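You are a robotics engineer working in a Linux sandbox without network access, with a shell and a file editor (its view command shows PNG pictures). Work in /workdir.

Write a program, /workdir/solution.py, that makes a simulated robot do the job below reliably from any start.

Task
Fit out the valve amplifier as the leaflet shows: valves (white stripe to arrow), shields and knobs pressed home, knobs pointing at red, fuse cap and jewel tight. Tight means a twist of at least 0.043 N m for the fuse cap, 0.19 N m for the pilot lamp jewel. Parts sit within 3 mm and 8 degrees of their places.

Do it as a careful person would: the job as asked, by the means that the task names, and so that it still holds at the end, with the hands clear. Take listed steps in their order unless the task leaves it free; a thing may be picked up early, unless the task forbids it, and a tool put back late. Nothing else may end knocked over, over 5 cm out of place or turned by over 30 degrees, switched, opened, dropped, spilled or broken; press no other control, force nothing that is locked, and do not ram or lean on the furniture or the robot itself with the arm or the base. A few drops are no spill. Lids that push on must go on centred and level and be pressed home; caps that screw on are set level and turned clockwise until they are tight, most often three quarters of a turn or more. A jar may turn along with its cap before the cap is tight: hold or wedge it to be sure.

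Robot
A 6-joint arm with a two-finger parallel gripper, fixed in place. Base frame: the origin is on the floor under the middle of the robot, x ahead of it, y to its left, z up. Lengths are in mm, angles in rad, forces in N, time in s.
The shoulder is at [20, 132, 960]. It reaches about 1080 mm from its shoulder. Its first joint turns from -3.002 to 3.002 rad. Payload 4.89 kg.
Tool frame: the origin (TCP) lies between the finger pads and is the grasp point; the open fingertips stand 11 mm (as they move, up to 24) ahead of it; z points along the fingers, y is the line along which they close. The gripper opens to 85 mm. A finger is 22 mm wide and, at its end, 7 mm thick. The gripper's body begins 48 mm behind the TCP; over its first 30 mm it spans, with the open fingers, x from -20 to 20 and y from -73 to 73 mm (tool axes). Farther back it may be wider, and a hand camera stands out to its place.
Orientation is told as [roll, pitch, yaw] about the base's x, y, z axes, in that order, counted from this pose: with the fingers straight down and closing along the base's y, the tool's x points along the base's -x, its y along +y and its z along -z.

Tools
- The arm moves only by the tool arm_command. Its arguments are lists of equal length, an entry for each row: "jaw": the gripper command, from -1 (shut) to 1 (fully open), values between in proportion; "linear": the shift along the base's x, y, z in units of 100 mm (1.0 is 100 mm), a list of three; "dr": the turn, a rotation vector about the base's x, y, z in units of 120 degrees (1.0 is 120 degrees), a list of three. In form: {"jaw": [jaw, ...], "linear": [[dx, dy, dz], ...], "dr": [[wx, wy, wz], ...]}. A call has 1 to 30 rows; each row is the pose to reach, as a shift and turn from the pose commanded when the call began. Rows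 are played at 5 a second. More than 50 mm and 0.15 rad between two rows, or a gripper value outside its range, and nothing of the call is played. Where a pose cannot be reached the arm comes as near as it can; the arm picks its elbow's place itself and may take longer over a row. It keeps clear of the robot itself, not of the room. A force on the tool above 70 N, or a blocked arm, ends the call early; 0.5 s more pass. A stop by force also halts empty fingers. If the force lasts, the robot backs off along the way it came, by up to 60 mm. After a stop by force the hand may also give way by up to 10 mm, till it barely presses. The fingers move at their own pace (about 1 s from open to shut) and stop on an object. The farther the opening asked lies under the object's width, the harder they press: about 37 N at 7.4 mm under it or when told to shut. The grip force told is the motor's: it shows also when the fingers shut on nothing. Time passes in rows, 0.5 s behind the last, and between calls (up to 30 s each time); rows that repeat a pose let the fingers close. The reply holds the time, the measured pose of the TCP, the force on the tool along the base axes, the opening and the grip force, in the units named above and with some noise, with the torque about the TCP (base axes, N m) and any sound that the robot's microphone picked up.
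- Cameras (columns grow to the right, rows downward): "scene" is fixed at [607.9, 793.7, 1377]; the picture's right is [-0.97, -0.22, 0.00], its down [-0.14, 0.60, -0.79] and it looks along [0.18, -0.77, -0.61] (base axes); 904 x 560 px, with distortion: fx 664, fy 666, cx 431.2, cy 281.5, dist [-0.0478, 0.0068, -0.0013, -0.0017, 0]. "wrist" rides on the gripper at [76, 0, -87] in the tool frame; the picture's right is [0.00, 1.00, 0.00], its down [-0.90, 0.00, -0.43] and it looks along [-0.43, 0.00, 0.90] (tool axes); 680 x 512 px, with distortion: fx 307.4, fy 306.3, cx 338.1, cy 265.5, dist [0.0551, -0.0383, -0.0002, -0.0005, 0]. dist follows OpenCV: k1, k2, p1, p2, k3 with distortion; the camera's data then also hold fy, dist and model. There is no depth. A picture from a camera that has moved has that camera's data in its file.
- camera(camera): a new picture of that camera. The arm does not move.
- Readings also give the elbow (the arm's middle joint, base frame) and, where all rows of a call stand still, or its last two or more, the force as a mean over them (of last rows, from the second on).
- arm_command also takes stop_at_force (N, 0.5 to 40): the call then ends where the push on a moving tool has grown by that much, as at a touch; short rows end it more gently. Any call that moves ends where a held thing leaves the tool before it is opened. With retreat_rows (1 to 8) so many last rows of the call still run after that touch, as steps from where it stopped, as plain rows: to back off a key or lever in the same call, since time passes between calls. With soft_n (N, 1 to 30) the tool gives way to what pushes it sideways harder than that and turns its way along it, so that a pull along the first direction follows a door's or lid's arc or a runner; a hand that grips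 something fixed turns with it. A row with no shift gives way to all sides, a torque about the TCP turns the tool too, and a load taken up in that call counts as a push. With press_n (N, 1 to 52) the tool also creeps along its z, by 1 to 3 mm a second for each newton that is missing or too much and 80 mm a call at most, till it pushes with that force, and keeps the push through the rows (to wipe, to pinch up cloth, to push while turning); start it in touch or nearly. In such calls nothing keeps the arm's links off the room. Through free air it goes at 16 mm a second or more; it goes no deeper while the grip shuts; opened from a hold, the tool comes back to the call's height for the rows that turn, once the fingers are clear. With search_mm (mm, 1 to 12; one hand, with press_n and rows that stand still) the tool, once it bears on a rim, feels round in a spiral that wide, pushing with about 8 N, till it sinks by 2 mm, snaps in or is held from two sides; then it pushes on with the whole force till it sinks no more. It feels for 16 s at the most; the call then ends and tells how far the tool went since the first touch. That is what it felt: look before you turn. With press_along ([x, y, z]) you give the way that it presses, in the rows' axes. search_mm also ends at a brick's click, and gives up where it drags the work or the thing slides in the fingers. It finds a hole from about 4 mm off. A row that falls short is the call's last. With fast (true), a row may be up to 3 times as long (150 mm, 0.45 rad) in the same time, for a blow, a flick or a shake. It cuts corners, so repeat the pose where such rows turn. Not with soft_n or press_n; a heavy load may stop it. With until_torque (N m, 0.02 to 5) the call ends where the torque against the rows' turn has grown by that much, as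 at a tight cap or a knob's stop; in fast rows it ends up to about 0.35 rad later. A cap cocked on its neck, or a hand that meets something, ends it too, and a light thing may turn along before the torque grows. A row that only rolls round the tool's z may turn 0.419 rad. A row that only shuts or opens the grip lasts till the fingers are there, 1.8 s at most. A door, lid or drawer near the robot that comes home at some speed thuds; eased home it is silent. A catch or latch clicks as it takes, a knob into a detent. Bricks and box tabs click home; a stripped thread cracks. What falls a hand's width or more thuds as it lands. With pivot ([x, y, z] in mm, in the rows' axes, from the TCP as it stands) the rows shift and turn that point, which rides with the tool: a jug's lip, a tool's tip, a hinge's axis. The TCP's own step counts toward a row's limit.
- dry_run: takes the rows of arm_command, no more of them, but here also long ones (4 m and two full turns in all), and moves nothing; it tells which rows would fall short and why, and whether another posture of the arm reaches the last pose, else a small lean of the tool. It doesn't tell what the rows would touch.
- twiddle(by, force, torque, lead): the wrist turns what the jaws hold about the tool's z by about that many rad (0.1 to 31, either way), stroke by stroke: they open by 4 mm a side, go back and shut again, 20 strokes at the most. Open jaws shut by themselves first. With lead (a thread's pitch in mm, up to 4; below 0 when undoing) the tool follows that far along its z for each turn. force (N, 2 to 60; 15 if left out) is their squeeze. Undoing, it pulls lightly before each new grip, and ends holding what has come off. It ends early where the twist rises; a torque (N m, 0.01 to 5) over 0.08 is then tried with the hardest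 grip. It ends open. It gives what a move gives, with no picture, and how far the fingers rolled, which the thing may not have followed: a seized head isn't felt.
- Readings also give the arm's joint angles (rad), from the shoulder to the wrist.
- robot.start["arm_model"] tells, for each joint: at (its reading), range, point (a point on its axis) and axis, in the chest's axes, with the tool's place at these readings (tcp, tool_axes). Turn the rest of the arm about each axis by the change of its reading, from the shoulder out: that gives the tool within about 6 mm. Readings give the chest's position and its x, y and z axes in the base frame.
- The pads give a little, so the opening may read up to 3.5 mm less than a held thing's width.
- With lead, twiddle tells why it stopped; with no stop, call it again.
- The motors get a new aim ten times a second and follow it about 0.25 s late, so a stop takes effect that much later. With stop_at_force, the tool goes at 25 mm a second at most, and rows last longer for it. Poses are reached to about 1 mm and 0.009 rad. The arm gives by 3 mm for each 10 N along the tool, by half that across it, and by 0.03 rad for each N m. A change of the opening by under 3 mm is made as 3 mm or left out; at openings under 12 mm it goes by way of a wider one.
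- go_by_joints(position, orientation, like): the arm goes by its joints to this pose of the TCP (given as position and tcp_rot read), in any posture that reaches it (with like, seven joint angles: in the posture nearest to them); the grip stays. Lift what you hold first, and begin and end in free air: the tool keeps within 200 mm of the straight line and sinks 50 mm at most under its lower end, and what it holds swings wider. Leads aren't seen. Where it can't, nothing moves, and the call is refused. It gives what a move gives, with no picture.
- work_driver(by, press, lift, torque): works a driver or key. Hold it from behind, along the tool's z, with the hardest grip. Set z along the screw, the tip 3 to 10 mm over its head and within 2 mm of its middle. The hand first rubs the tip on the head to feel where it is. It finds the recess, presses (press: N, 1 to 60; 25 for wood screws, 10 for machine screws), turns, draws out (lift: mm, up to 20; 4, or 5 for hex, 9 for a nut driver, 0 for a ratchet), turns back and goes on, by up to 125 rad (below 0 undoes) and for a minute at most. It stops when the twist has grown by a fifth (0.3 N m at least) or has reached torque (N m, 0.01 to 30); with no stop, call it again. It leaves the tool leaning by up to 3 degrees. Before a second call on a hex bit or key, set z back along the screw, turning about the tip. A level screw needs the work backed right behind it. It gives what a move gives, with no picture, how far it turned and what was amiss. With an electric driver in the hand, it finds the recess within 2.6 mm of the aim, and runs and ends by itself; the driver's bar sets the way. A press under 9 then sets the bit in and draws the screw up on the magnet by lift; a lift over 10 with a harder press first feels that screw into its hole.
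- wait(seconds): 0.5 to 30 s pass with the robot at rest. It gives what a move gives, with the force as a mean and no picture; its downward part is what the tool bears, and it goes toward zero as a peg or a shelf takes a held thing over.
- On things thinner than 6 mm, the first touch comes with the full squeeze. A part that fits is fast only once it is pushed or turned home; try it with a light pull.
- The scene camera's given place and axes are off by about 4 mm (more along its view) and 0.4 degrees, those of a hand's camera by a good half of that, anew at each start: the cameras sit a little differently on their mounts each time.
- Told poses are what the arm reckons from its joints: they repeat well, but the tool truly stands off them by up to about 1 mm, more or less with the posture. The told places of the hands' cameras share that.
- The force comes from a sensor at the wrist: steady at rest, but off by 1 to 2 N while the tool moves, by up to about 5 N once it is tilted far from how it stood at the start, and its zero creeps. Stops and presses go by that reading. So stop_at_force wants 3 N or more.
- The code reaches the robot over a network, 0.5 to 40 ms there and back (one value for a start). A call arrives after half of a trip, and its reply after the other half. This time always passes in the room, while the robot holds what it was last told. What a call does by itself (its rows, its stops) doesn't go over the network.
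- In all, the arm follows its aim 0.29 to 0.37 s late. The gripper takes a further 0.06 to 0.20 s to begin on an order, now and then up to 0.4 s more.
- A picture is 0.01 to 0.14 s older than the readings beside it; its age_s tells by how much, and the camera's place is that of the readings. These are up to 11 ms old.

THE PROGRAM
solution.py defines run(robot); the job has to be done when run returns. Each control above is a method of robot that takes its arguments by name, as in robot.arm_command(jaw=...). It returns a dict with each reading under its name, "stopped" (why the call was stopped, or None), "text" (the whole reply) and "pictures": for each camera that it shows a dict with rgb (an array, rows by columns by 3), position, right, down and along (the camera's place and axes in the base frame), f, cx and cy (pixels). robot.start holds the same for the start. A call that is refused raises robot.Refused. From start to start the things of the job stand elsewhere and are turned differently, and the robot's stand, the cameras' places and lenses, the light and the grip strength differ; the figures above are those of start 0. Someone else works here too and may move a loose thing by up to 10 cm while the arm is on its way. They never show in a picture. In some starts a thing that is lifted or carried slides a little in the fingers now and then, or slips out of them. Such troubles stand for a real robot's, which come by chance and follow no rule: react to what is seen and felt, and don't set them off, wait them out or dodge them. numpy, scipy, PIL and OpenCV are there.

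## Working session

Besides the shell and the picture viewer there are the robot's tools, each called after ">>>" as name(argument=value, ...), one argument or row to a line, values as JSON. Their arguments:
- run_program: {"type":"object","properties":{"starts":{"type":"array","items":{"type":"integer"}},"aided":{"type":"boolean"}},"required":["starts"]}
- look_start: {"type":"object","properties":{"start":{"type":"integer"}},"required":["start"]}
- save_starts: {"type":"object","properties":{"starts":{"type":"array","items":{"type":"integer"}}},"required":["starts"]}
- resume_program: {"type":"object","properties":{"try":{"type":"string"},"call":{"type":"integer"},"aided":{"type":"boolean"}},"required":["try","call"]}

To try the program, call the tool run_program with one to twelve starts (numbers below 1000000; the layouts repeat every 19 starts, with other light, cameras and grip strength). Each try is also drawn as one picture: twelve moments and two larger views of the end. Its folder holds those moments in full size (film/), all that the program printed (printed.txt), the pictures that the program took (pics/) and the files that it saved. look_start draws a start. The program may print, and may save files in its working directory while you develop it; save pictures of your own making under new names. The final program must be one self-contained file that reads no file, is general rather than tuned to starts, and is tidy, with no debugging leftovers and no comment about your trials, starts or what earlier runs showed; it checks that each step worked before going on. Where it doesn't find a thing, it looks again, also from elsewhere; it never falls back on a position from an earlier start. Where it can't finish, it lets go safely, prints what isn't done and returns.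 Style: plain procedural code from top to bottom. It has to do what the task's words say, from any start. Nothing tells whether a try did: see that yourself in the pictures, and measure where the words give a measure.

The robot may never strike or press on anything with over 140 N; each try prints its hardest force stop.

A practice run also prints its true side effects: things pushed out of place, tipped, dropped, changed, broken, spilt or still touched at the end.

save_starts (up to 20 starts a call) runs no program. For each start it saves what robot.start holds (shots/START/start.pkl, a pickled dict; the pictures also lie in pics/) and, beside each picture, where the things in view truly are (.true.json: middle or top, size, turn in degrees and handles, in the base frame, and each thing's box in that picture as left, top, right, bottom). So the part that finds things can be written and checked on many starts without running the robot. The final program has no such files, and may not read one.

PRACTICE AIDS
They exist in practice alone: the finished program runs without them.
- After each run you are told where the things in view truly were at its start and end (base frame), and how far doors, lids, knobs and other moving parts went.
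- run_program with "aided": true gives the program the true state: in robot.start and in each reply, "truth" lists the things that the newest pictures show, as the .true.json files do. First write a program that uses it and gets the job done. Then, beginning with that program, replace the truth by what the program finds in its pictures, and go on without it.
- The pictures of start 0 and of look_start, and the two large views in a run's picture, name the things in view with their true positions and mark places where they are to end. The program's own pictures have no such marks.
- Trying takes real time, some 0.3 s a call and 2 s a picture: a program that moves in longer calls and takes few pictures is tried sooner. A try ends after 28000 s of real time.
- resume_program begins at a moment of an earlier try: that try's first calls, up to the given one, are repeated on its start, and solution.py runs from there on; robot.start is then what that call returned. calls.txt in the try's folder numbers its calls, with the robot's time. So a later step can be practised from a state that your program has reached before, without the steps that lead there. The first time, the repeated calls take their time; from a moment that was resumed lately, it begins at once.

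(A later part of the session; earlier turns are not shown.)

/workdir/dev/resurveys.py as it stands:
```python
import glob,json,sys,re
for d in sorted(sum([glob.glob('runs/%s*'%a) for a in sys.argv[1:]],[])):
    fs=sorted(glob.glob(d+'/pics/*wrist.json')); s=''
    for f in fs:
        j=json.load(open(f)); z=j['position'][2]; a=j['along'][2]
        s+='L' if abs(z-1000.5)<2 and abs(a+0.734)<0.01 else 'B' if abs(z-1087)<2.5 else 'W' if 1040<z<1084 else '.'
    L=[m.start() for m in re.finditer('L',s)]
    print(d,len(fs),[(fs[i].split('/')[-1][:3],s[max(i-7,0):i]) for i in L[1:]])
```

>>> run_program(
  starts=[180,181,182,183,184,185,186,187,188,189],
)

```text
start 180: the program ran to its end; ended at 1174 s after 516 calls; force stops 0; side effects: none; picture: runs/050_start180/film.png
truly, at the start (base frame, mm): amplifier chassis middle [897.0, 35.0, 801.0], turned 81.0 degrees; mains fuse middle [620.0, 49.0, 760.0], turned -93.0 degrees; preamp valve middle [717.0, 195.0, 781.0], turned -70.0 degrees; preamp valve middle [702.0, 16.0, 781.0], turned -130.0 degrees; valve shield middle [661.0, -116.0, 773.0], turned -114.0 degrees; valve shield middle [680.0, -188.0, 773.0], turned -52.0 degrees; power valve middle [778.0, 304.0, 755.0], turned -30.0 degrees; power valve middle [707.0, 75.0, 790.0], turned -55.0 degrees; rectifier valve middle [712.0, 135.0, 797.0], turned -120.0 degrees; fuse cap middle [610.0, -34.0, 748.0], turned 85.0 degrees; pilot lamp jewel middle [725.0, -130.0, 748.0], turned -78.0 degrees; pointer knob middle [735.0, 381.0, 748.0], turned -93.0 degrees; pointer knob middle [621.0, 196.0, 748.0], turned 107.0 degrees; pointer knob middle [638.0, 128.0, 748.0], turned -101.0 degrees; fuse block middle [620.0, 49.0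, 748.0], turned -93.0 degrees
truly, at the end (base frame, mm): amplifier chassis middle [897.0, 35.0, 801.0], turned 81.0 degrees; preamp valve middle [875.0, -108.0, 821.0], turned 80.0 degrees; preamp valve middle [886.0, -39.0, 821.0], turned 80.0 degrees; valve shield middle [886.0, -39.0, 829.0], turned 179.0 degrees; valve shield middle [875.0, -108.0, 829.0], turned -46.0 degrees; power valve middle [907.0, 94.0, 830.0], turned 79.0 degrees; power valve middle [897.0, 30.0, 830.0], turned 81.0 degrees; rectifier valve middle [918.0, 168.0, 838.0], turned 81.0 degrees; fuse cap middle [977.0, 159.0, 816.0], turned 95.0 degrees; pilot lamp jewel middle [967.0, 90.0, 806.0], turned -81.0 degrees; pointer knob middle [943.0, -48.0, 807.0], turned 81.0 degrees; pointer knob middle [933.0, -112.0, 807.0], turned 83.0 degrees; pointer knob middle [952.0, 16.0, 807.0], turned 83.0 degrees; fuse block middle [620.0, 49.0, 748.0], turned -93.0 degrees; valve block middle [712.0, 135.0, 750.0], turned -95.0 degrees

start 181: the program ran to its end; ended at 1536 s after 679 calls; force stops 0; side effects: none; picture: runs/050_start181/film.png
truly, at the start (base frame, mm): amplifier chassis middle [985.0, 148.0, 801.0], turned 90.0 degrees; mains fuse middle [697.0, 188.0, 760.0], turned -97.0 degrees; preamp valve middle [889.0, 373.0, 774.0], turned -157.0 degrees; preamp valve middle [762.0, 150.0, 781.0], turned -125.0 degrees; valve shield middle [766.0, 70.0, 773.0], turned -96.0 degrees; valve shield middle [832.0, -32.0, 773.0], turned -128.0 degrees; power valve middle [752.0, 459.0, 755.0], turned 54.0 degrees; power valve middle [762.0, 210.0, 790.0], turned -50.0 degrees; rectifier valve middle [847.0, 269.0, 758.0], turned 59.0 degrees;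 fuse cap middle [834.0, 29.0, 748.0], turned -52.0 degrees; pilot lamp jewel middle [754.0, 12.0, 748.0], turned -108.0 degrees; pointer knob middle [784.0, 534.0, 748.0], turned -170.0 degrees; pointer knob middle [689.0, 330.0, 748.0], turned -158.0 degrees; pointer knob middle [688.0, 266.0, 748.0], turned -32.0 degrees
truly, at the end (base frame, mm): amplifier chassis middle [966.0, 142.0, 801.0], turned 88.0 degrees; valve shield middle [964.0, 67.0, 829.0], turned -169.0 degrees; valve shield middle [962.0, -3.0, 829.0], turned -131.0 degrees; power valve middle [967.0, 202.0, 830.0], turned 88.0 degrees; power valve middle [966.0, 137.0, 830.0], turned 90.0 degrees; rectifier valve middle [970.0, 277.0, 837.0], turned 88.0 degrees; fuse cap middle [1029.0, 276.0, 816.0], turned -44.0 degrees; pilot lamp jewel middle [1027.0, 206.0, 807.0], turned -82.0 degrees; pointer knob middle [1019.0, 1.0, 807.0], turned 87.0 degrees; pointer knob middle [1021.0, 66.0, 807.0], turned 90.0 degrees; pointer knob middle [1023.0, 131.0, 807.0], turned 87.0 degrees; fuse block middle [697.0, 188.0, 748.0], turned -97.0 degrees; valve block middle [762.0, 270.0, 750.0], turned -90.0 degrees

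start 182: the program ran to its end; ended at 1534 s after 673 calls; force stops 0; side effects: none; picture: runs/050_start182/film.png
truly, at the start (base frame, mm): amplifier chassis middle [931.0, 341.0, 801.0], turned 87.0 degrees; mains fuse middle [642.0, 195.0, 760.0], turned -97.0 degrees; preamp valve middle [771.0, 236.0, 774.0], turned -6.0 degrees; preamp valve middle [739.0, 71.0, 755.0], turned 178.0 degrees; valve shield middle [818.0, 108.0, 773.0], turned 62.0 degrees; valve shield middle [805.0, 8.0, 773.0], turned -162.0 degrees; power valve middle [620.0, 386.0, 755.0], turned 88.0 degrees; power valve middle [712.0, 210.0, 790.0], turned -50.0 degrees; rectifier valve middle [712.0, 270.0, 797.0], turned -115.0 degrees; fuse cap middle [720.0, -14.0, 748.0], turned -128.0 degrees; pilot lamp jewel middle [671.0, -8.0, 748.0], turned -83.0 degrees; pointer knob middle [783.0, 376.0, 748.0], turned 104.0 degrees; pointer knob middle [645.0, 443.0, 748.0], turned 56.0 degrees; pointer knob middle [627.0, 307.0, 748.0], turned -32.0 degrees; fuse block middle [642.0, 195.0, 748.0], turned -97.0 degrees
truly, at the end (base frame, mm): amplifier chassis middle [912.0, 338.0, 801.0], turned 86.0 degrees; preamp valve middle [904.0, 193.0, 821.0], turned 87.0 degrees; preamp valve middle [908.0, 263.0, 821.0], turned 85.0 degrees; valve shield middle [908.0, 263.0, 829.0], turned -166.0 degrees; valve shield middle [903.0, 193.0, 829.0], turned -145.0 degrees; power valve middle [912.0, 333.0, 830.0], turned 87.0 degrees; power valve middle [916.0, 398.0, 830.0], turned 86.0 degrees; rectifier valve middle [922.0, 472.0, 837.0], turned 86.0 degrees; fuse cap middle [981.0, 469.0, 816.0], turned -118.0 degrees; pilot lamp jewel middle [976.0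, 399.0, 807.0], turned -62.0 degrees; pointer knob middle [961.0, 195.0, 807.0], turned 85.0 degrees; pointer knob middle [965.0, 259.0, 807.0], turned 86.0 degrees; pointer knob middle [969.0, 324.0, 807.0], turned 87.0 degrees; valve block middle [687.0, 273.0, 750.0], turned -95.0 degrees; fuse block middle [636.0, 195.0, 748.0], turned -95.0 degrees; white patch lead middle [705.0, 600.0, 743.0]

start 183: the program ran to its end; ended at 1344 s after 581 calls; force stops 0; side effects: none; picture: runs/050_start183/film.png
truly, at the start (base frame, mm): amplifier chassis middle [794.0, 271.0, 801.0], turned 87.0 degrees; mains fuse middle [522.0, 211.0, 760.0], turned -90.0 degrees; preamp valve middle [615.0, 406.0, 781.0], turned -67.0 degrees; preamp valve middle [663.0, 203.0, 765.0], turned -99.0 degrees; valve shield middle [658.0, 19.0, 773.0], turned -91.0 degrees; valve shield middle [547.0, -9.0, 773.0], turned -167.0 degrees; power valve middle [619.0, 554.0, 755.0], turned 171.0 degrees; power valve middle [611.0, 286.0, 790.0], turned -52.0 degrees; rectifier valve middle [671.0, 343.0, 782.0], turned -26.0 degrees; fuse cap middle [528.0, 152.0, 748.0], turned -58.0 degrees; pilot lamp jewel middle [583.0, 119.0, 748.0], turned 158.0 degrees; pointer knob middle [560.0, 539.0, 748.0], turned -44.0 degrees; pointer knob middle [531.0, 390.0, 748.0], turned -118.0 degrees; pointer knob middle [547.0, 297.0, 748.0], turned -32.0 degrees; fuse block middle [522.0, 211.0, 748.0], turned -90.0 degrees
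truly, at the end (base frame, mm): amplifier chassis middle [794.0, 271.0, 801.0], turned 87.0 degrees; valve shield middle [790.0, 196.0, 829.0], turned -11.0 degrees; valve shield middle [787.0, 126.0, 829.0], turned -141.0 degrees; power valve middle [797.0, 331.0, 830.0], turned 87.0 degrees; power valve middle [794.0, 266.0, 830.0], turned 88.0 degrees; rectifier valve middle [800.0, 406.0, 837.0], turned 88.0 degrees; fuse cap middle [860.0, 403.0, 816.0], turned -114.0 degrees; pilot lamp jewel middle [857.0, 333.0, 807.0], turned 88.0 degrees; pointer knob middle [847.0, 193.0, 807.0], turned 87.0 degrees; pointer knob middle [844.0, 128.0, 807.0], turned 85.0 degrees; pointer knob middle [850.0, 258.0, 807.0], turned 86.0 degrees; fuse block middle [522.0, 211.0, 748.0], turned -90.0 degrees; valve block middle [613.0, 346.0, 750.0], turned -92.0 degrees

start 184: the program ran to its end; ended at 1181 s after 528 calls; force stops 0; side effects: none; picture: runs/050_start184/film.png
truly, at the start (base frame, mm): amplifier chassis middle [923.0, 206.0, 801.0], turned -95.0 degrees; mains fuse middle [693.0, 239.0, 760.0], turned -93.0 degrees; preamp valve middle [762.0, 380.0, 781.0], turned -65.0 degrees; preamp valve middle [762.0, 200.0, 781.0], turned -125.0 degrees; valve shield middle [736.0, 99.0, 773.0], turned -10.0 degrees; valve shield middle [839.0, -124.0, 773.0], turned 92.0 degrees; power valve middle [863.0, 502.0, 755.0], turned 162.0 degrees; power valve middle [762.0, 260.0, 790.0], turned -50.0 degrees; rectifier valve middle [762.0, 320.0, 797.0], turned -115.0 degrees; fuse cap middle [705.0, 148.0, 748.0], turned -100.0 degrees; pilot lamp jewel middle [772.0, -4.0, 748.0], turned -49.0 degrees; pointer knob middle [766.0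, 546.0, 748.0], turned -3.0 degrees; pointer knob middle [690.0, 444.0, 748.0], turned 26.0 degrees; pointer knob middle [671.0, 339.0, 748.0], turned -30.0 degrees; fuse block middle [693.0, 239.0, 748.0], turned -93.0 degrees; valve block middle [762.0, 320.0, 750.0], turned -90.0 degrees
truly, at the end (base frame, mm): amplifier chassis middle [923.0, 206.0, 801.0], turned -95.0 degrees; preamp valve middle [937.0, 350.0, 821.0], turned -95.0 degrees; valve shield middle [930.0, 280.0, 829.0], turned 47.0 degrees; valve shield middle [936.0, 350.0, 829.0], turned 139.0 degrees; power valve middle [918.0, 146.0, 830.0], turned -97.0 degrees; power valve middle [924.0, 211.0, 830.0], turned -94.0 degrees; rectifier valve middle [911.0, 71.0, 837.0], turned -95.0 degrees; fuse cap middle [851.0, 77.0, 816.0], turned -104.0 degrees; pilot lamp jewel middle [857.0, 146.0, 807.0], turned -36.0 degrees; pointer knob middle [873.0, 285.0, 807.0], turned -95.0 degrees; pointer knob middle [867.0, 221.0, 807.0], turned -96.0 degrees; pointer knob middle [879.0, 350.0, 807.0], turned -97.0 degrees; fuse block middle [693.0, 239.0, 748.0], turned -93.0 degrees; valve block middle [762.0, 320.0, 750.0], turned -90.0 degrees

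start 185: the program ran to its end; ended at 1304 s after 583 calls; force stops 0; side effects: none; picture: runs/050_start185/film.png
truly, at the start (base frame, mm): amplifier chassis middle [878.0, 291.0, 801.0], turned 94.0 degrees; mains fuse middle [570.0, 263.0, 760.0], turned -92.0 degrees; preamp valve middle [688.0, 379.0, 781.0], turned -76.0 degrees; preamp valve middle [654.0, 202.0, 781.0], turned -136.0 degrees; valve shield middle [738.0, 46.0, 773.0], turned -54.0 degrees; valve shield middle [658.0, 12.0, 773.0], turned -84.0 degrees; power valve middle [764.0, 546.0, 755.0], turned -127.0 degrees; power valve middle [665.0, 261.0, 790.0], turned -61.0 degrees; rectifier valve middle [677.0, 320.0, 797.0], turned -126.0 degrees; fuse cap middle [575.0, 179.0, 748.0], turned -68.0 degrees; pilot lamp jewel middle [572.0, 105.0, 748.0], turned -68.0 degrees; pointer knob middle [650.0, 553.0, 748.0], turned -109.0 degrees; pointer knob middle [574.0, 464.0, 748.0], turned 151.0 degrees; pointer knob middle [582.0, 359.0, 748.0], turned 141.0 degrees
truly, at the end (base frame, mm): amplifier chassis middle [864.0, 288.0, 801.0], turned 93.0 degrees; preamp valve middle [869.0, 213.0, 821.0], turned 93.0 degrees; valve shield middle [868.0, 213.0, 829.0], turned 39.0 degrees; valve shield middle [872.0, 143.0, 829.0], turned -80.0 degrees; power valve middle [861.0, 348.0, 830.0], turned 93.0 degrees; power valve middle [865.0, 283.0, 830.0], turned 94.0 degrees; rectifier valve middle [857.0, 423.0, 837.0], turned 93.0 degrees; fuse cap middle [916.0, 426.0, 816.0], turned -65.0 degrees; pilot lamp jewel middle [920.0, 356.0, 807.0], turned -51.0 degrees; pointer knob middle [922.0, 281.0, 807.0], turned 93.0 degrees; pointer knob middle [925.0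, 216.0, 807.0], turned 93.0 degrees; pointer knob middle [929.0, 151.0, 807.0], turned 94.0 degrees; fuse block middle [570.0, 263.0, 748.0], turned -92.0 degrees; valve block middle [677.0, 320.0, 750.0], turned -101.0 degrees

start 186: the program ran to its end; ended at 1046 s after 485 calls; force stops 0; side effects: none; picture: runs/050_start186/film.png
truly, at the start (base frame, mm): amplifier chassis middle [808.0, 172.0, 801.0], turned -84.0 degrees; mains fuse middle [539.0, 250.0, 760.0], turned -102.0 degrees; preamp valve middle [678.0, 417.0, 774.0], turned -130.0 degrees; preamp valve middle [612.0, 200.0, 781.0], turned -125.0 degrees; valve shield middle [654.0, 75.0, 773.0], turned -64.0 degrees; valve shield middle [639.0, -27.0, 773.0], turned -37.0 degrees; power valve middle [749.0, 435.0, 755.0], turned -139.0 degrees; power valve middle [612.0, 260.0, 790.0], turned -50.0 degrees; rectifier valve middle [612.0, 320.0, 797.0], turned -115.0 degrees; fuse cap middle [538.0, 180.0, 748.0], turned 8.0 degrees; pilot lamp jewel middle [586.0, 127.0, 748.0], turned 154.0 degrees; pointer knob middle [587.0, 512.0, 748.0], turned 159.0 degrees; pointer knob middle [546.0, 461.0, 748.0], turned -152.0 degrees; pointer knob middle [528.0, 382.0, 748.0], turned -24.0 degrees; fuse block middle [539.0, 250.0, 748.0], turned -102.0 degrees; valve block middle [612.0, 320.0, 750.0], turned -90.0 degrees
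truly, at the end (base frame, mm): amplifier chassis middle [808.0, 172.0, 801.0], turned -84.0 degrees; preamp valve middle [794.0, 316.0, 821.0], turned -85.0 degrees; preamp valve middle [801.0, 246.0, 821.0], turned -84.0 degrees; valve shield middle [800.0, 246.0, 829.0], turned 28.0 degrees; valve shield middle [794.0, 316.0, 829.0], turned -3.0 degrees; power valve middle [814.0, 112.0, 830.0], turned -84.0 degrees; power valve middle [807.0, 177.0, 830.0], turned -83.0 degrees; rectifier valve middle [821.0, 37.0, 837.0], turned -83.0 degrees; fuse cap middle [761.0, 31.0, 816.0], turned -7.0 degrees; pilot lamp jewel middle [754.0, 101.0, 807.0], turned 117.0 degrees; pointer knob middle [743.0, 241.0, 807.0], turned -85.0 degrees; pointer knob middle [750.0, 176.0, 807.0], turned -85.0 degrees; pointer knob middle [737.0, 305.0, 807.0], turned -86.0 degrees; fuse block middle [539.0, 250.0, 748.0], turned -102.0 degrees; valve block middle [612.0, 320.0, 750.0], turned -90.0 degrees

start 187: the program ran to its end; ended at 1044 s after 475 calls; force stops 0; side effects: none; picture: runs/050_start187/film.png
truly, at the start (base frame, mm): amplifier chassis middle [937.0, 299.0, 801.0], turned -86.0 degrees; mains fuse middle [676.0, 188.0, 760.0], turned -90.0 degrees; preamp valve middle [762.0, 330.0, 781.0], turned -65.0 degrees; preamp valve middle [762.0, 150.0, 781.0], turned -125.0 degrees; valve shield middle [861.0, 46.0, 773.0], turned 6.0 degrees; valve shield middle [840.0, -43.0, 773.0], turned -18.0 degrees; power valve middle [785.0, 482.0, 755.0], turned -169.0 degrees; power valve middle [762.0, 210.0, 790.0], turned -50.0 degrees; rectifier valve middle [762.0, 270.0, 797.0], turned -115.0 degrees; fuse cap middle [801.0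, 36.0, 748.0], turned 48.0 degrees; pilot lamp jewel middle [696.0, -7.0, 748.0], turned 150.0 degrees; pointer knob middle [679.0, 388.0, 748.0], turned -17.0 degrees; pointer knob middle [683.0, 311.0, 748.0], turned -128.0 degrees; pointer knob middle [680.0, 248.0, 748.0], turned -108.0 degrees
truly, at the end (base frame, mm): amplifier chassis middle [937.0, 299.0, 801.0], turned -86.0 degrees; preamp valve middle [932.0, 373.0, 821.0], turned -87.0 degrees; preamp valve middle [926.0, 443.0, 821.0], turned -83.0 degrees; valve shield middle [932.0, 373.0, 829.0], turned 39.0 degrees; valve shield middle [927.0, 443.0, 829.0], turned 26.0 degrees; power valve middle [941.0, 239.0, 830.0], turned -86.0 degrees; power valve middle [937.0, 304.0, 830.0], turned -86.0 degrees; rectifier valve middle [947.0, 164.0, 837.0], turned -86.0 degrees; fuse cap middle [887.0, 160.0, 816.0], turned 32.0 degrees; pilot lamp jewel middle [882.0, 230.0, 807.0], turned 167.0 degrees; pointer knob middle [870.0, 434.0, 807.0], turned -86.0 degrees; pointer knob middle [875.0, 369.0, 807.0], turned -86.0 degrees; pointer knob middle [879.0, 305.0, 807.0], turned -87.0 degrees; valve block middle [762.0, 270.0, 750.0], turned -90.0 degrees; fuse block middle [676.0, 186.0, 748.0], turned -90.0 degrees; white patch lead middle [755.0, 600.0, 743.0]

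start 188: the program ran to its end; ended at 1185 s after 519 calls; force stops 0; side effects: none; picture: runs/050_start188/film.png
truly, at the start (base frame, mm): amplifier chassis middle [831.0, 330.0, 801.0], turned 92.0 degrees; mains fuse middle [524.0, 249.0, 760.0], turned -78.0 degrees; preamp valve middle [614.0, 411.0, 781.0], turned -55.0 degrees; preamp valve middle [643.0, 233.0, 781.0], turned -115.0 degrees; valve shield middle [627.0, 88.0, 773.0], turned -17.0 degrees; valve shield middle [580.0, 12.0, 773.0], turned -171.0 degrees; power valve middle [687.0, 480.0, 755.0], turned 104.0 degrees; power valve middle [633.0, 292.0, 790.0], turned -40.0 degrees; rectifier valve middle [623.0, 351.0, 797.0], turned -105.0 degrees; fuse cap middle [614.0, 168.0, 748.0], turned -14.0 degrees; pilot lamp jewel middle [549.0, 79.0, 748.0], turned 16.0 degrees; pointer knob middle [625.0, 560.0, 748.0], turned 151.0 degrees; pointer knob middle [525.0, 396.0, 748.0], turned -134.0 degrees; pointer knob middle [505.0, 328.0, 748.0], turned 69.0 degrees; fuse block middle [524.0, 249.0, 748.0], turned -78.0 degrees; valve block middle [623.0, 351.0, 750.0], turned -80.0 degrees
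truly, at the end (base frame, mm): amplifier chassis middle [831.0, 330.0, 801.0], turned 92.0 degrees; valve shield middle [833.0, 255.0, 829.0], turned 63.0 degrees; valve shield middle [835.0, 185.0, 829.0], turned -145.0 degrees; power valve middle [829.0, 390.0, 830.0], turned 92.0 degrees; power valve middle [831.0, 325.0, 830.0], turned 92.0 degrees; rectifier valve middle [828.0, 465.0, 837.0], turned 92.0 degrees; fuse cap middle [887.0, 467.0, 816.0], turned -50.0 degrees; pilot lamp jewel middle [889.0, 397.0, 806.0], turned 37.0 degrees; pointer knob middle [892.0, 192.0, 807.0], turned 92.0 degrees; pointer knob middle [888.0, 322.0, 807.0], turned 90.0 degrees; pointer knob middle [890.0, 257.0, 807.0], turned 91.0 degrees; valve block middle [623.0, 351.0, 750.0], turned -80.0 degrees; fuse block middle [524.0, 249.0, 748.0], turned -78.0 degrees; white patch lead middle [605.0, 650.0, 743.0]; white patch plug middle [724.0, 626.0, 747.0], turned -90.0 degrees; white patch plug middle [724.0, 674.0, 747.0], turned -90.0 degrees

start 189: the program ran to its end; ended at 1200 s after 576 calls; force stops 0; side effects: none; picture: runs/050_start189/film.png
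truly, at the start (base frame, mm): amplifier chassis middle [888.0, 7.0, 801.0], turned -90.0 degrees; mains fuse middle [622.0, 62.0, 760.0], turned -83.0 degrees; preamp valve middle [706.0, 183.0, 781.0], turned -65.0 degrees; preamp valve middle [706.0, 3.0, 781.0], turned -125.0 degrees; valve shield middle [705.0, -79.0, 773.0], turned -85.0 degrees; valve shield middle [779.0, -219.0, 773.0], turned 18.0 degrees; power valve middle [841.0, 357.0, 755.0], turned -19.0 degrees; power valve middle [706.0, 63.0, 790.0], turned -50.0 degrees; rectifier valve middle [706.0, 123.0, 797.0], turned -115.0 degrees; fuse cap middle [615.0, -59.0, 748.0], turned -76.0 degrees; pilot lamp jewel middle [662.0, -147.0, 748.0], turned 163.0 degrees; pointer knob middle [764.0, 298.0, 748.0], turned 28.0 degrees; pointer knob middle [623.0, 246.0, 748.0], turned -118.0 degrees; pointer knob middle [634.0, 148.0, 748.0], turned -15.0 degrees; white patch lead middle [705.0, 450.0, 743.0]; yellow patch lead middle [705.0, 550.0, 743.0]
truly, at the end (base frame, mm): amplifier chassis middle [888.0, 7.0, 801.0], turned -90.0 degrees; preamp valve middle [888.0, 82.0, 821.0], turned -88.0 degrees; preamp valve middle [888.0, 152.0, 821.0], turned -88.0 degrees; valve shield middle [888.0, 152.0, 829.0], turned -52.0 degrees; valve shield middle [888.0, 82.0, 829.0], turned -1.0 degrees; power valve middle [888.0, -53.0, 830.0], turned -89.0 degrees; power valve middle [888.0, 12.0, 830.0], turned -88.0 degrees; rectifier valve middle [888.0, -128.0, 837.0], turned -88.0 degrees; fuse cap middle [827.0, -128.0, 816.0], turned -31.0 degrees; pilot lamp jewel middle [828.0, -58.0, 807.0], turned -171.0 degrees; pointer knob middle [830.0, 17.0, 807.0], turned -91.0 degrees; pointer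 knob middle [831.0, 147.0, 807.0], turned -90.0 degrees; pointer knob middle [830.0, 82.0, 807.0], turned -89.0 degrees; fuse block middle [622.0, 62.0, 748.0], turned -83.0 degrees; valve block middle [706.0, 123.0, 750.0], turned -90.0 degrees
```

```bash
cd /workdir; cmp solution.py v/solution_049.py; cat runs/049_start*/printed.txt runs/050_start*/printed.txt; python3 dev/resurveys.py 049 050 | grep -v '\[\]'
```

```text
runs/049_start171 120 [('442', 'WWWW..B')]
runs/049_start178 136 [('077', 'WWWW..B')]
runs/050_start181 151 [('114', '......B'), ('653', '..WWWWB')]
runs/050_start182 142 [('151', '......B')]
runs/050_start183 142 [('149', 'WWWW..B'), ('293', '..WWWWB')]
runs/050_start184 131 [('307', '..WWWWB')]
runs/050_start185 138 [('059', '..WWWWB'), ('202', 'WWWW..B')]
runs/050_start189 127 [('364', 'WWWW..B')]
```

```bash
cd /workdir && cmp solution.py v/solution_049.py && echo same && python3 dev/lint.py; wc -l solution.py; cat dev/mont4.py; cat dev/mont3.py; ls runs | tail -22; ls runs/049_start178/pics | tail -12
```

```text
same
unused ['run']
run unused set() undefined {'refusal'} shadows set()
long []
nodoc ['shift', 'turn', 'measured', 'look_from']
1808 solution.py
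import glob,cv2,numpy as np,json
R=[('044_start500209',152),('044_start500209',190),('044_start500512',60),('044_start500512',206)]
ims=[]
for d,n in R:
    fs=sorted(glob.glob('runs/%s/pics/*wrist.png'%d)); i=[k for k,f in enumerate(fs) if int(f.split('/')[-1][:3])==n][0]
    for k in ([-11,-10,-4,1,3] if n==206 else [-7,-6,-4,1,3]):
        k=i+k
        im=cv2.resize(cv2.imread(fs[k]),(360,271),interpolation=cv2.INTER_AREA); cv2.putText(im,d[-6:]+' '+fs[k].split('/')[-1][:3],(4,16),0,0.55,(0,255,255),2); ims.append(im)
cv2.imwrite('/tmp/m.png',np.vstack([np.hstack(ims[i:i+5]) for i in range(0,20,5)]))
import glob,cv2,numpy as np,json,sys
d=sys.argv[1]; a,b=int(sys.argv[2]),int(sys.argv[3])
fs=[f for f in sorted(glob.glob('runs/%s/pics/*wrist.png'%d)) if a<=int(f.split('/')[-1][:3])<=b]
ims=[]
for f in fs:
    im=cv2.resize(cv2.imread(f),(400,301),interpolation=cv2.INTER_AREA); cv2.putText(im,d[-3:]+' '+f.split('/')[-1][:3],(4,16),0,0.55,(0,255,255),2); ims.append(im)
while len(ims)%4: ims.append(ims[0]*0)
cv2.imwrite('/tmp/m.png',np.vstack([np.hstack(ims[i:i+4]) for i in range(0,len(ims),4)]))
046_start500108
047_start500108
048_start500108
049_start171
049_start172
049_start173
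049_start174
049_start175
049_start176
049_start177
049_start178
049_start179
050_start180
050_start181
050_start182
050_start183
050_start184
050_start185
050_start186
050_start187
050_start188
050_start189
679_wrist.json
679_wrist.png
682_wrist.json
682_wrist.png
684_wrist.json
684_wrist.png
697_wrist.json
697_wrist.png
699_wrist.json
699_wrist.png
705_wrist.json
705_wrist.png
```

```bash
cd /workdir && python3 dev/resurveys.py 049 050
```

```text
runs/049_start171 120 [('442', 'WWWW..B')]
runs/049_start172 112 []
runs/049_start173 112 []
runs/049_start174 114 []
runs/049_start175 108 []
runs/049_start176 112 []
runs/049_start177 114 []
runs/049_start178 136 [('077', 'WWWW..B')]
runs/049_start179 112 []
runs/050_start180 119 []
runs/050_start181 151 [('114', '......B'), ('653', '..WWWWB')]
runs/050_start182 142 [('151', '......B')]
runs/050_start183 142 [('149', 'WWWW..B'), ('293', '..WWWWB')]
runs/050_start184 131 [('307', '..WWWWB')]
runs/050_start185 138 [('059', '..WWWWB'), ('202', 'WWWW..B')]
runs/050_start186 112 []
runs/050_start187 110 []
runs/050_start188 112 []
runs/050_start189 127 [('364', 'WWWW..B')]
```

```bash
cd /workdir && cat > dev/mont5.py <<'E'
import glob,cv2,numpy as np
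R=[('050_start181',653),('050_start183',293),('050_start184',307)]
ims=[]
for d,n in R:
    fs=sorted(glob.glob('runs/%s/pics/*wrist.png'%d)); i=[k for k,f in enumerate(fs) if int(f.split('/')[-1][:3])==n][0]
    for k in [-7,-6,-4,1,3]:
        k=i+k
        im=cv2.resize(cv2.imread(fs[k]),(400,301),interpolation=cv2.INTER_AREA); cv2.putText(im,d[-3:]+' '+fs[k].split('/')[-1][:3],(4,16),0,0.55,(0,255,255),2); ims.append(im)
cv2.imwrite('/tmp/m5.png',np.vstack([np.hstack(ims[i:i+5]) for i in range(0,15,5)]))
E
python3 dev/mont5.py; ls runs/049_start178 runs/049_start178/film; python3 dev/mont3.py 049_start178 600 705
```

```text
runs/049_start178:
calls.txt
film
film.png
pics
printed.txt
solution.py

runs/049_start178/film:
00_0s.png
01_40s.png
02_110s.png
03_153s.png
04_240s.png
05_345s.png
06_479s.png
07_662s.png
08_916s.png
09_1073s.png
10_1257s.png
11_1428s.png
```

View /tmp/m5.png

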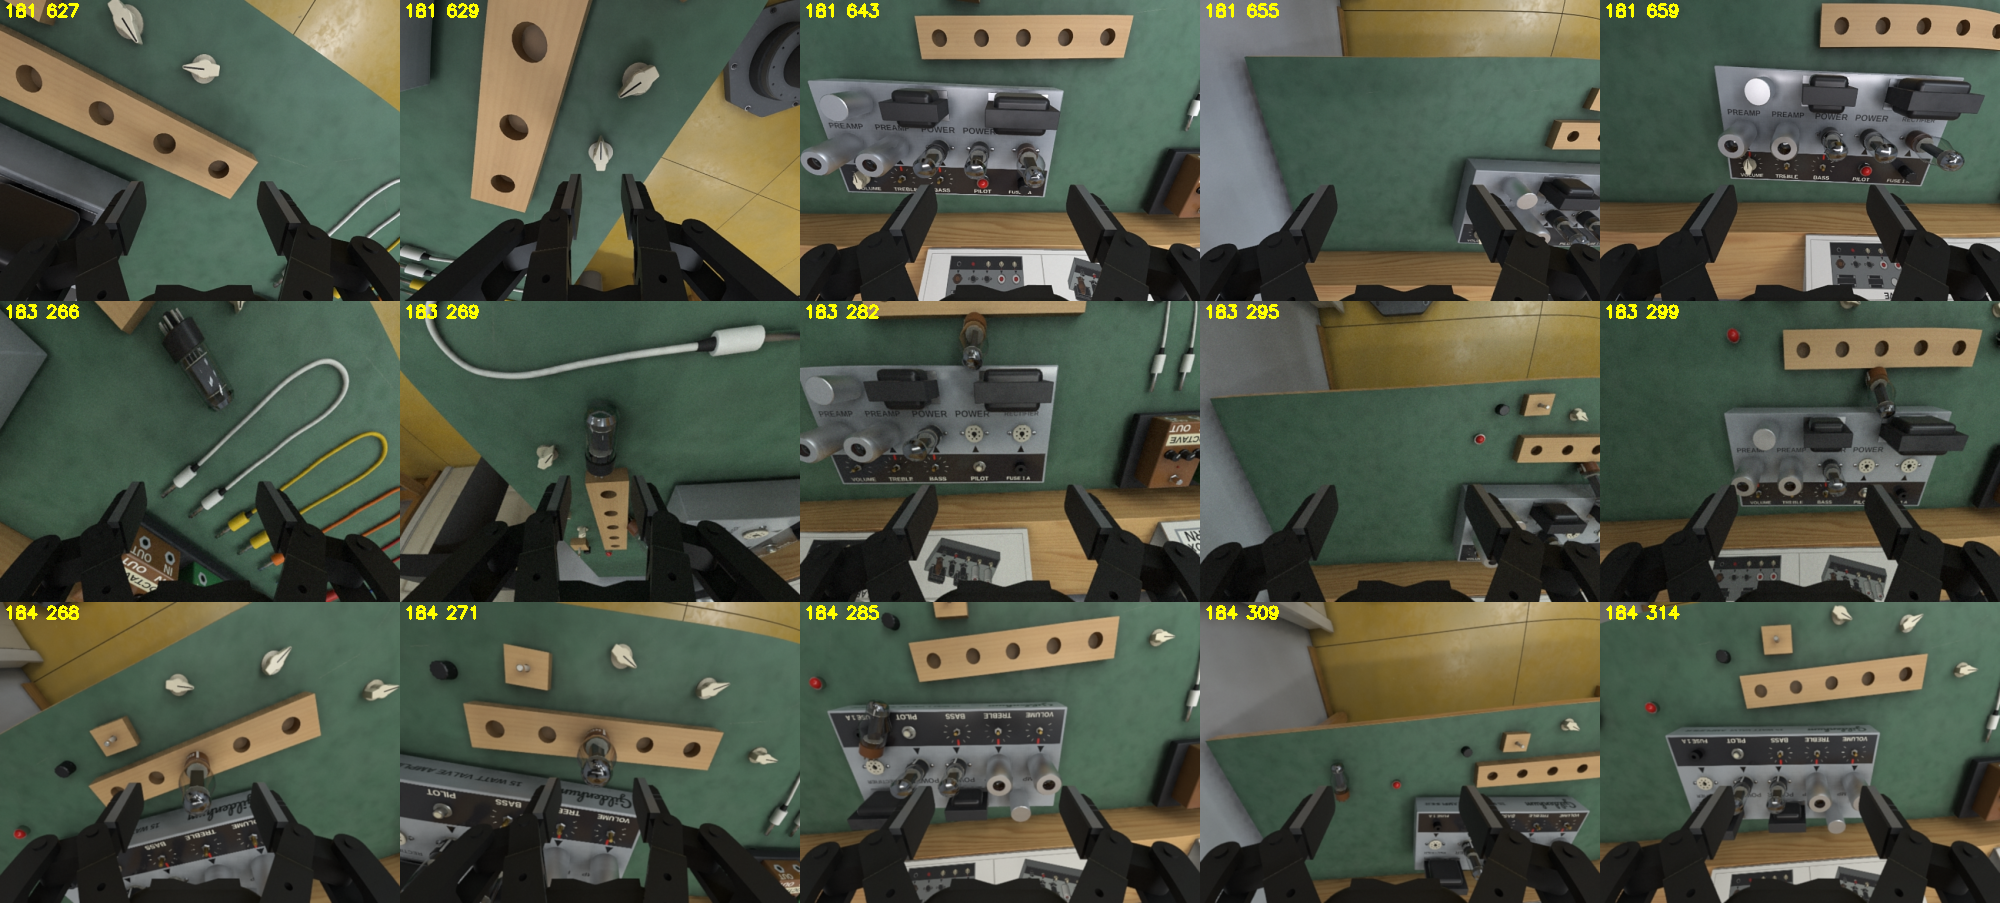

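View /workdir/runs/049_start178/pics/705_wrist.png

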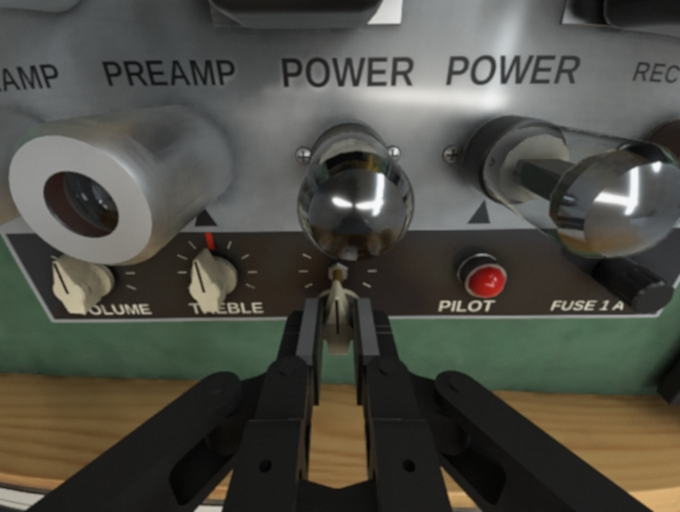

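```bash
cd /workdir && ls runs/050_start183/pics | grep png | tr '\n' ' '; echo; sed -n 1,175p runs/050_start183/calls.txt | cut -c1-170
```

```text
000_scene.png 000_wrist.png 001_scene.png 005_wrist.png 007_wrist.png 010_wrist.png 012_wrist.png 015_wrist.png 017_wrist.png 021_wrist.png 023_wrist.png 026_wrist.png 028_wrist.png 031_wrist.png 035_wrist.png 039_wrist.png 041_wrist.png 045_wrist.png 048_wrist.png 050_wrist.png 053_wrist.png 062_wrist.png 074_wrist.png 078_wrist.png 080_wrist.png 084_wrist.png 087_wrist.png 090_wrist.png 104_wrist.png 106_wrist.png 108_wrist.png 117_wrist.png 129_wrist.png 132_wrist.png 134_wrist.png 138_wrist.png 141_wrist.png 143_wrist.png 147_wrist.png 149_wrist.png 151_wrist.png 153_wrist.png 156_wrist.png 158_wrist.png 160_wrist.png 162_wrist.png 164_wrist.png 167_wrist.png 169_wrist.png 175_wrist.png 185_wrist.png 189_wrist.png 191_wrist.png 194_wrist.png 197_wrist.png 200_wrist.png 207_wrist.png 217_wrist.png 220_wrist.png 223_wrist.png 226_wrist.png 228_wrist.png 230_wrist.png 232_wrist.png 240_wrist.png 255_wrist.png 259_wrist.png 261_wrist.png 264_wrist.png 266_wrist.png 269_wrist.png 279_wrist.png 282_wrist.png 284_wrist.png 287_wrist.png 291_wrist.png 293_wrist.png 295_wrist.png 297_wrist.png 299_wrist.png 301_wrist.png 303_wrist.png 305_wrist.png 307_wrist.png 310_wrist.png 313_wrist.png 327_wrist.png 329_wrist.png 331_wrist.png 338_wrist.png 353_wrist.png 357_wrist.png 359_wrist.png 362_wrist.png 364_wrist.png 366_wrist.png 378_wrist.png 380_wrist.png 382_wrist.png 389_wrist.png 400_wrist.png 403_wrist.png 405_wrist.png 408_wrist.png 411_wrist.png 413_wrist.png 421_wrist.png 428_wrist.png 431_wrist.png 433_wrist.png 436_wrist.png 440_wrist.png 442_wrist.png 449_wrist.png 480_wrist.png 483_wrist.png 485_wrist.png 488_wrist.png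 491_wrist.png 493_wrist.png 501_wrist.png 532_wrist.png 535_wrist.png 537_wrist.png 540_wrist.png 542_wrist.png 544_wrist.png 551_wrist.png 561_wrist.png 564_wrist.png 566_wrist.png 569_wrist.png 571_wrist.png 573_wrist.png 587_wrist.png 589_wrist.png 595_wrist.png 604_wrist.png 607_wrist.png 609_wrist.png 612_wrist.png 615_wrist.png 618_wrist.png 626_wrist.png 
1 0.0 s camera
2 10.5 s arm_command
3 11.6 s arm_command
4 11.6 s camera
5 15.2 s arm_command
6 15.2 s camera
7 18.7 s arm_command
8 18.7 s camera
9 21.4 s arm_command
10 21.4 s camera
11 24.5 s arm_command
12 24.6 s camera
13 27.7 s arm_command
14 27.7 s camera
15 33.4 s arm_command
16 34.7 s arm_command
17 34.7 s camera
18 38.2 s arm_command
19 38.2 s camera
20 41.7 s arm_command
21 41.7 s camera
22 45.3 s arm_command
23 45.3 s camera
24 48.8 s arm_command
25 48.8 s camera
26 72.3 s arm_command
27 76.6 s arm_command
28 76.6 s camera
29 81.5 s arm_command
30 82.4 s arm_command
31 82.4 s camera
32 85.4 s arm_command
33 85.4 s camera
34 90.3 s arm_command
35 91.2 s arm_command
36 91.2 s camera
37 95.7 s arm_command
38 95.7 s camera
39 98.4 s arm_command
40 98.4 s camera
41 101.5 s arm_command
42 101.5 s camera
43 102.6 s arm_command
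44 105.1 s arm_command
45 106.6 s arm_command
46 108.1 s arm_command
47 113.1 s arm_command
48 116.0 s arm_command
49 116.0 s camera
50 117.2 s arm_command
51 119.7 s arm_command
52 123.2 s arm_command
53 125.1 s arm_command
54 126.4 s arm_command
55 127.6 s arm_command
56 133.4 s arm_command
57 138.3 s arm_command
58 140.1 s arm_command
59 140.2 s camera
60 145.1 s arm_command
61 146.0 s arm_command
62 146.0 s camera
63 148.7 s arm_command
64 148.7 s camera
65 153.6 s arm_command
66 154.5 s arm_command
67 154.5 s camera
68 159.7 s arm_command
69 160.5 s arm_command
70 160.6 s camera
71 166.0 s arm_command
72 166.0 s camera
73 167.1 s arm_command
74 169.6 s arm_command
75 170.9 s arm_command
76 172.4 s arm_command
77 177.5 s arm_command
78 178.8 s arm_command
79 179.9 s arm_command
80 182.9 s arm_command
81 184.7 s arm_command
82 185.9 s arm_command
83 191.1 s arm_command
84 191.1 s camera
85 194.6 s arm_command
86 194.6 s camera
87 198.0 s arm_command
88 198.0 s camera
89 199.1 s arm_command
90 201.6 s arm_command
91 202.9 s arm_command
92 204.3 s arm_command
93 209.3 s arm_command
94 212.4 s arm_command
95 212.4 s camera
96 213.6 s arm_command
97 216.3 s arm_command
98 219.8 s arm_command
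99 221.7 s arm_command
100 223.4 s arm_command
101 224.7 s arm_command
102 230.2 s arm_command
103 235.1 s arm_command
104 236.9 s arm_command
105 237.0 s camera
106 241.9 s arm_command
107 242.8 s arm_command
108 242.8 s camera
109 245.5 s arm_command
110 245.5 s camera
111 250.4 s arm_command
112 251.3 s arm_command
113 251.3 s camera
114 256.7 s arm_command
115 258.0 s arm_command
116 258.0 s camera
117 260.9 s arm_command
118 260.9 s camera
119 266.5 s arm_command
120 268.2 s arm_command
121 268.2 s camera
122 271.7 s arm_command
123 271.7 s camera
124 275.2 s arm_command
125 275.2 s camera
126 278.0 s arm_command
127 278.0 s camera
128 281.1 s arm_command
129 281.1 s camera
130 284.2 s arm_command
131 284.2 s camera
132 288.4 s arm_command
133 288.4 s camera
134 291.9 s arm_command
135 291.9 s camera
136 295.4 s arm_command
137 295.4 s camera
138 312.4 s arm_command
139 312.4 s camera
140 315.5 s arm_command
141 315.5 s camera
142 316.6 s arm_command
143 319.2 s arm_command
144 320.5 s arm_command
145 322.0 s arm_command
146 325.9 s arm_command
147 325.9 s camera
148 327.1 s arm_command
149 331.8 s arm_command
150 335.3 s arm_command
151 337.2 s arm_command
152 338.9 s arm_command
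153 340.4 s arm_command
154 345.9 s arm_command
155 347.6 s arm_command
156 347.6 s camera
157 352.5 s arm_command
158 353.4 s arm_command
159 353.4 s camera
160 356.1 s arm_command
161 356.1 s camera
162 361.1 s arm_command
163 362.0 s arm_command
164 362.0 s camera
165 367.5 s arm_command
166 368.6 s arm_command
167 368.6 s camera
168 371.7 s arm_command
169 371.7 s camera
170 372.9 s arm_command
171 375.5 s arm_command
172 377.4 s arm_command
173 378.9 s arm_command
174 383.8 s arm_command
175 384.7 s arm_command
```

View /workdir/runs/050_start183/film.png

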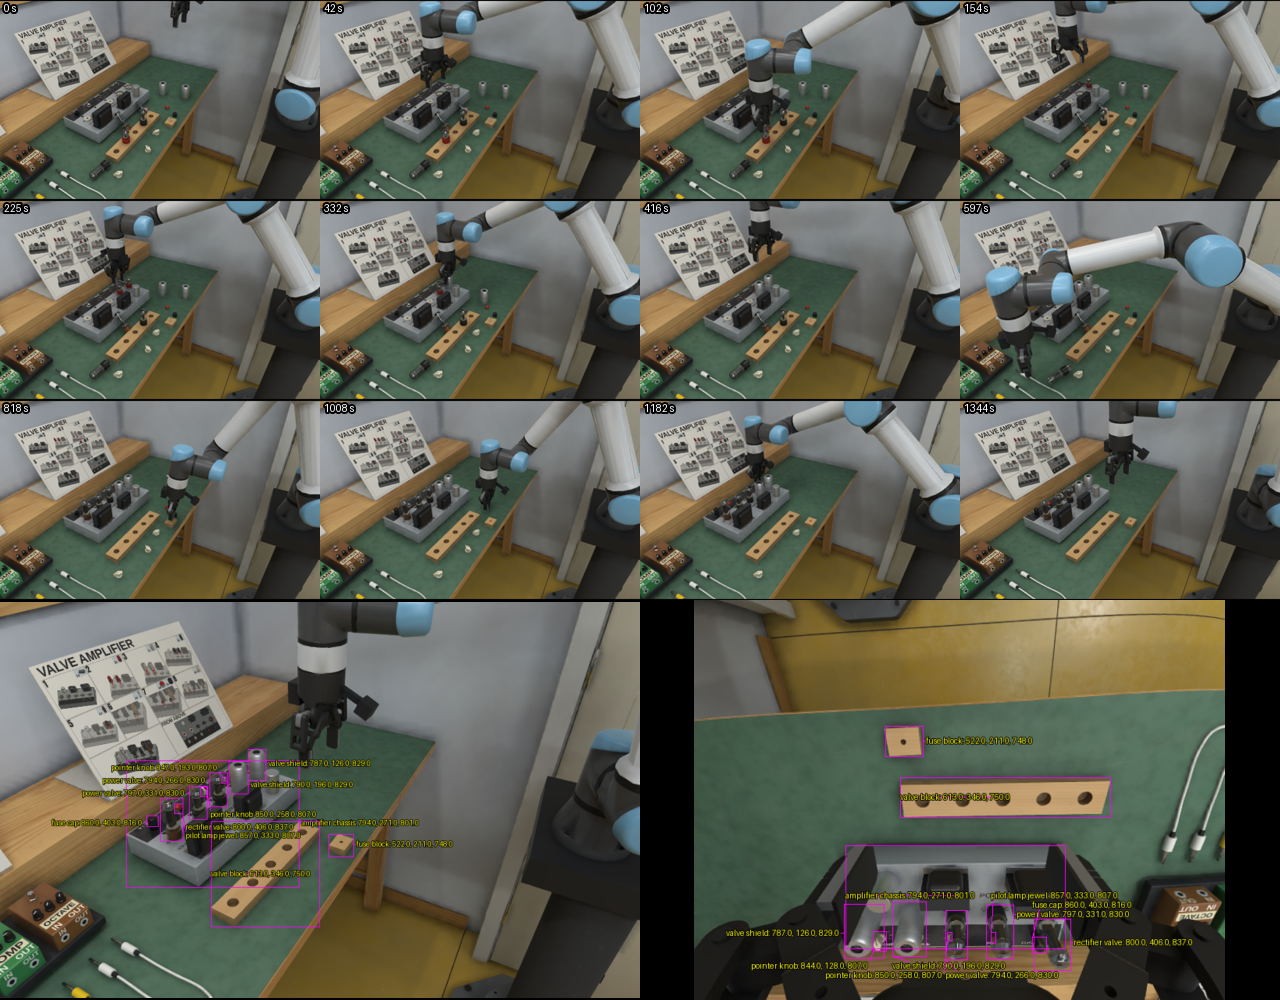

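```bash
cd /workdir && python3 -c "
import cv2,numpy as np
a=cv2.imread('runs/050_start183/pics/000_scene.png')[200:520,150:560]
a=cv2.resize(a,None,fx=2,fy=2,interpolation=cv2.INTER_CUBIC)
cv2.imwrite('/tmp/m6.png',a)"
for d in runs/049_* runs/050_*; do echo $d $(tail -1 $d/calls.txt) printed=$(wc -c < $d/printed.txt) $(cmp -s $d/solution.py solution.py && echo same); done; grep -n "open(\|import \|truth\|imwrite\|pickle" solution.py
```

```text
runs/049_start171 487 1106.6 s arm_command printed=0 same
runs/049_start172 482 1076.0 s arm_command printed=0 same
runs/049_start173 483 1071.0 s arm_command printed=0 same
runs/049_start174 479 1058.3 s arm_command printed=0 same
runs/049_start175 438 958.0 s arm_command printed=0 same
runs/049_start176 477 1097.3 s arm_command printed=0 same
runs/049_start177 478 1055.8 s arm_command printed=0 same
runs/049_start178 659 1428.4 s arm_command printed=0 same
runs/049_start179 478 1051.8 s arm_command printed=0 same
runs/050_start180 516 1174.2 s arm_command printed=0 same
runs/050_start181 679 1536.4 s arm_command printed=0 same
runs/050_start182 673 1533.8 s arm_command printed=0 same
runs/050_start183 581 1344.3 s arm_command printed=0 same
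runs/050_start184 528 1181.0 s arm_command printed=0 same
runs/050_start185 583 1303.9 s arm_command printed=0 same
runs/050_start186 485 1046.2 s arm_command printed=0 same
runs/050_start187 475 1044.5 s arm_command printed=0 same
runs/050_start188 519 1184.6 s arm_command printed=0 same
runs/050_start189 576 1199.7 s arm_command printed=0 same
7:from types import SimpleNamespace as Record
9:import cv2
10:import numpy as np
11:from scipy import ndimage
12:from scipy.optimize import least_squares
13:from scipy.spatial import cKDTree
14:from scipy.spatial.transform import Rotation
```

View /tmp/m6.png

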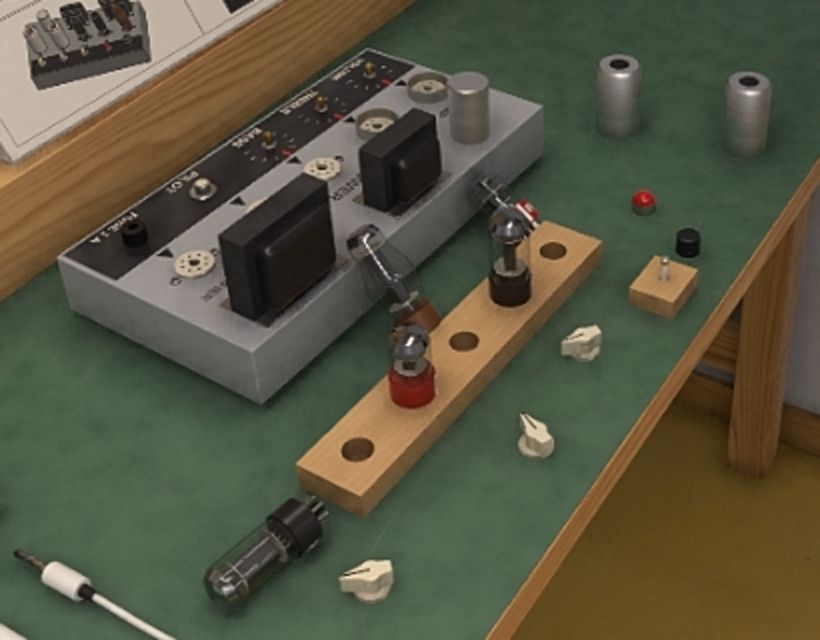

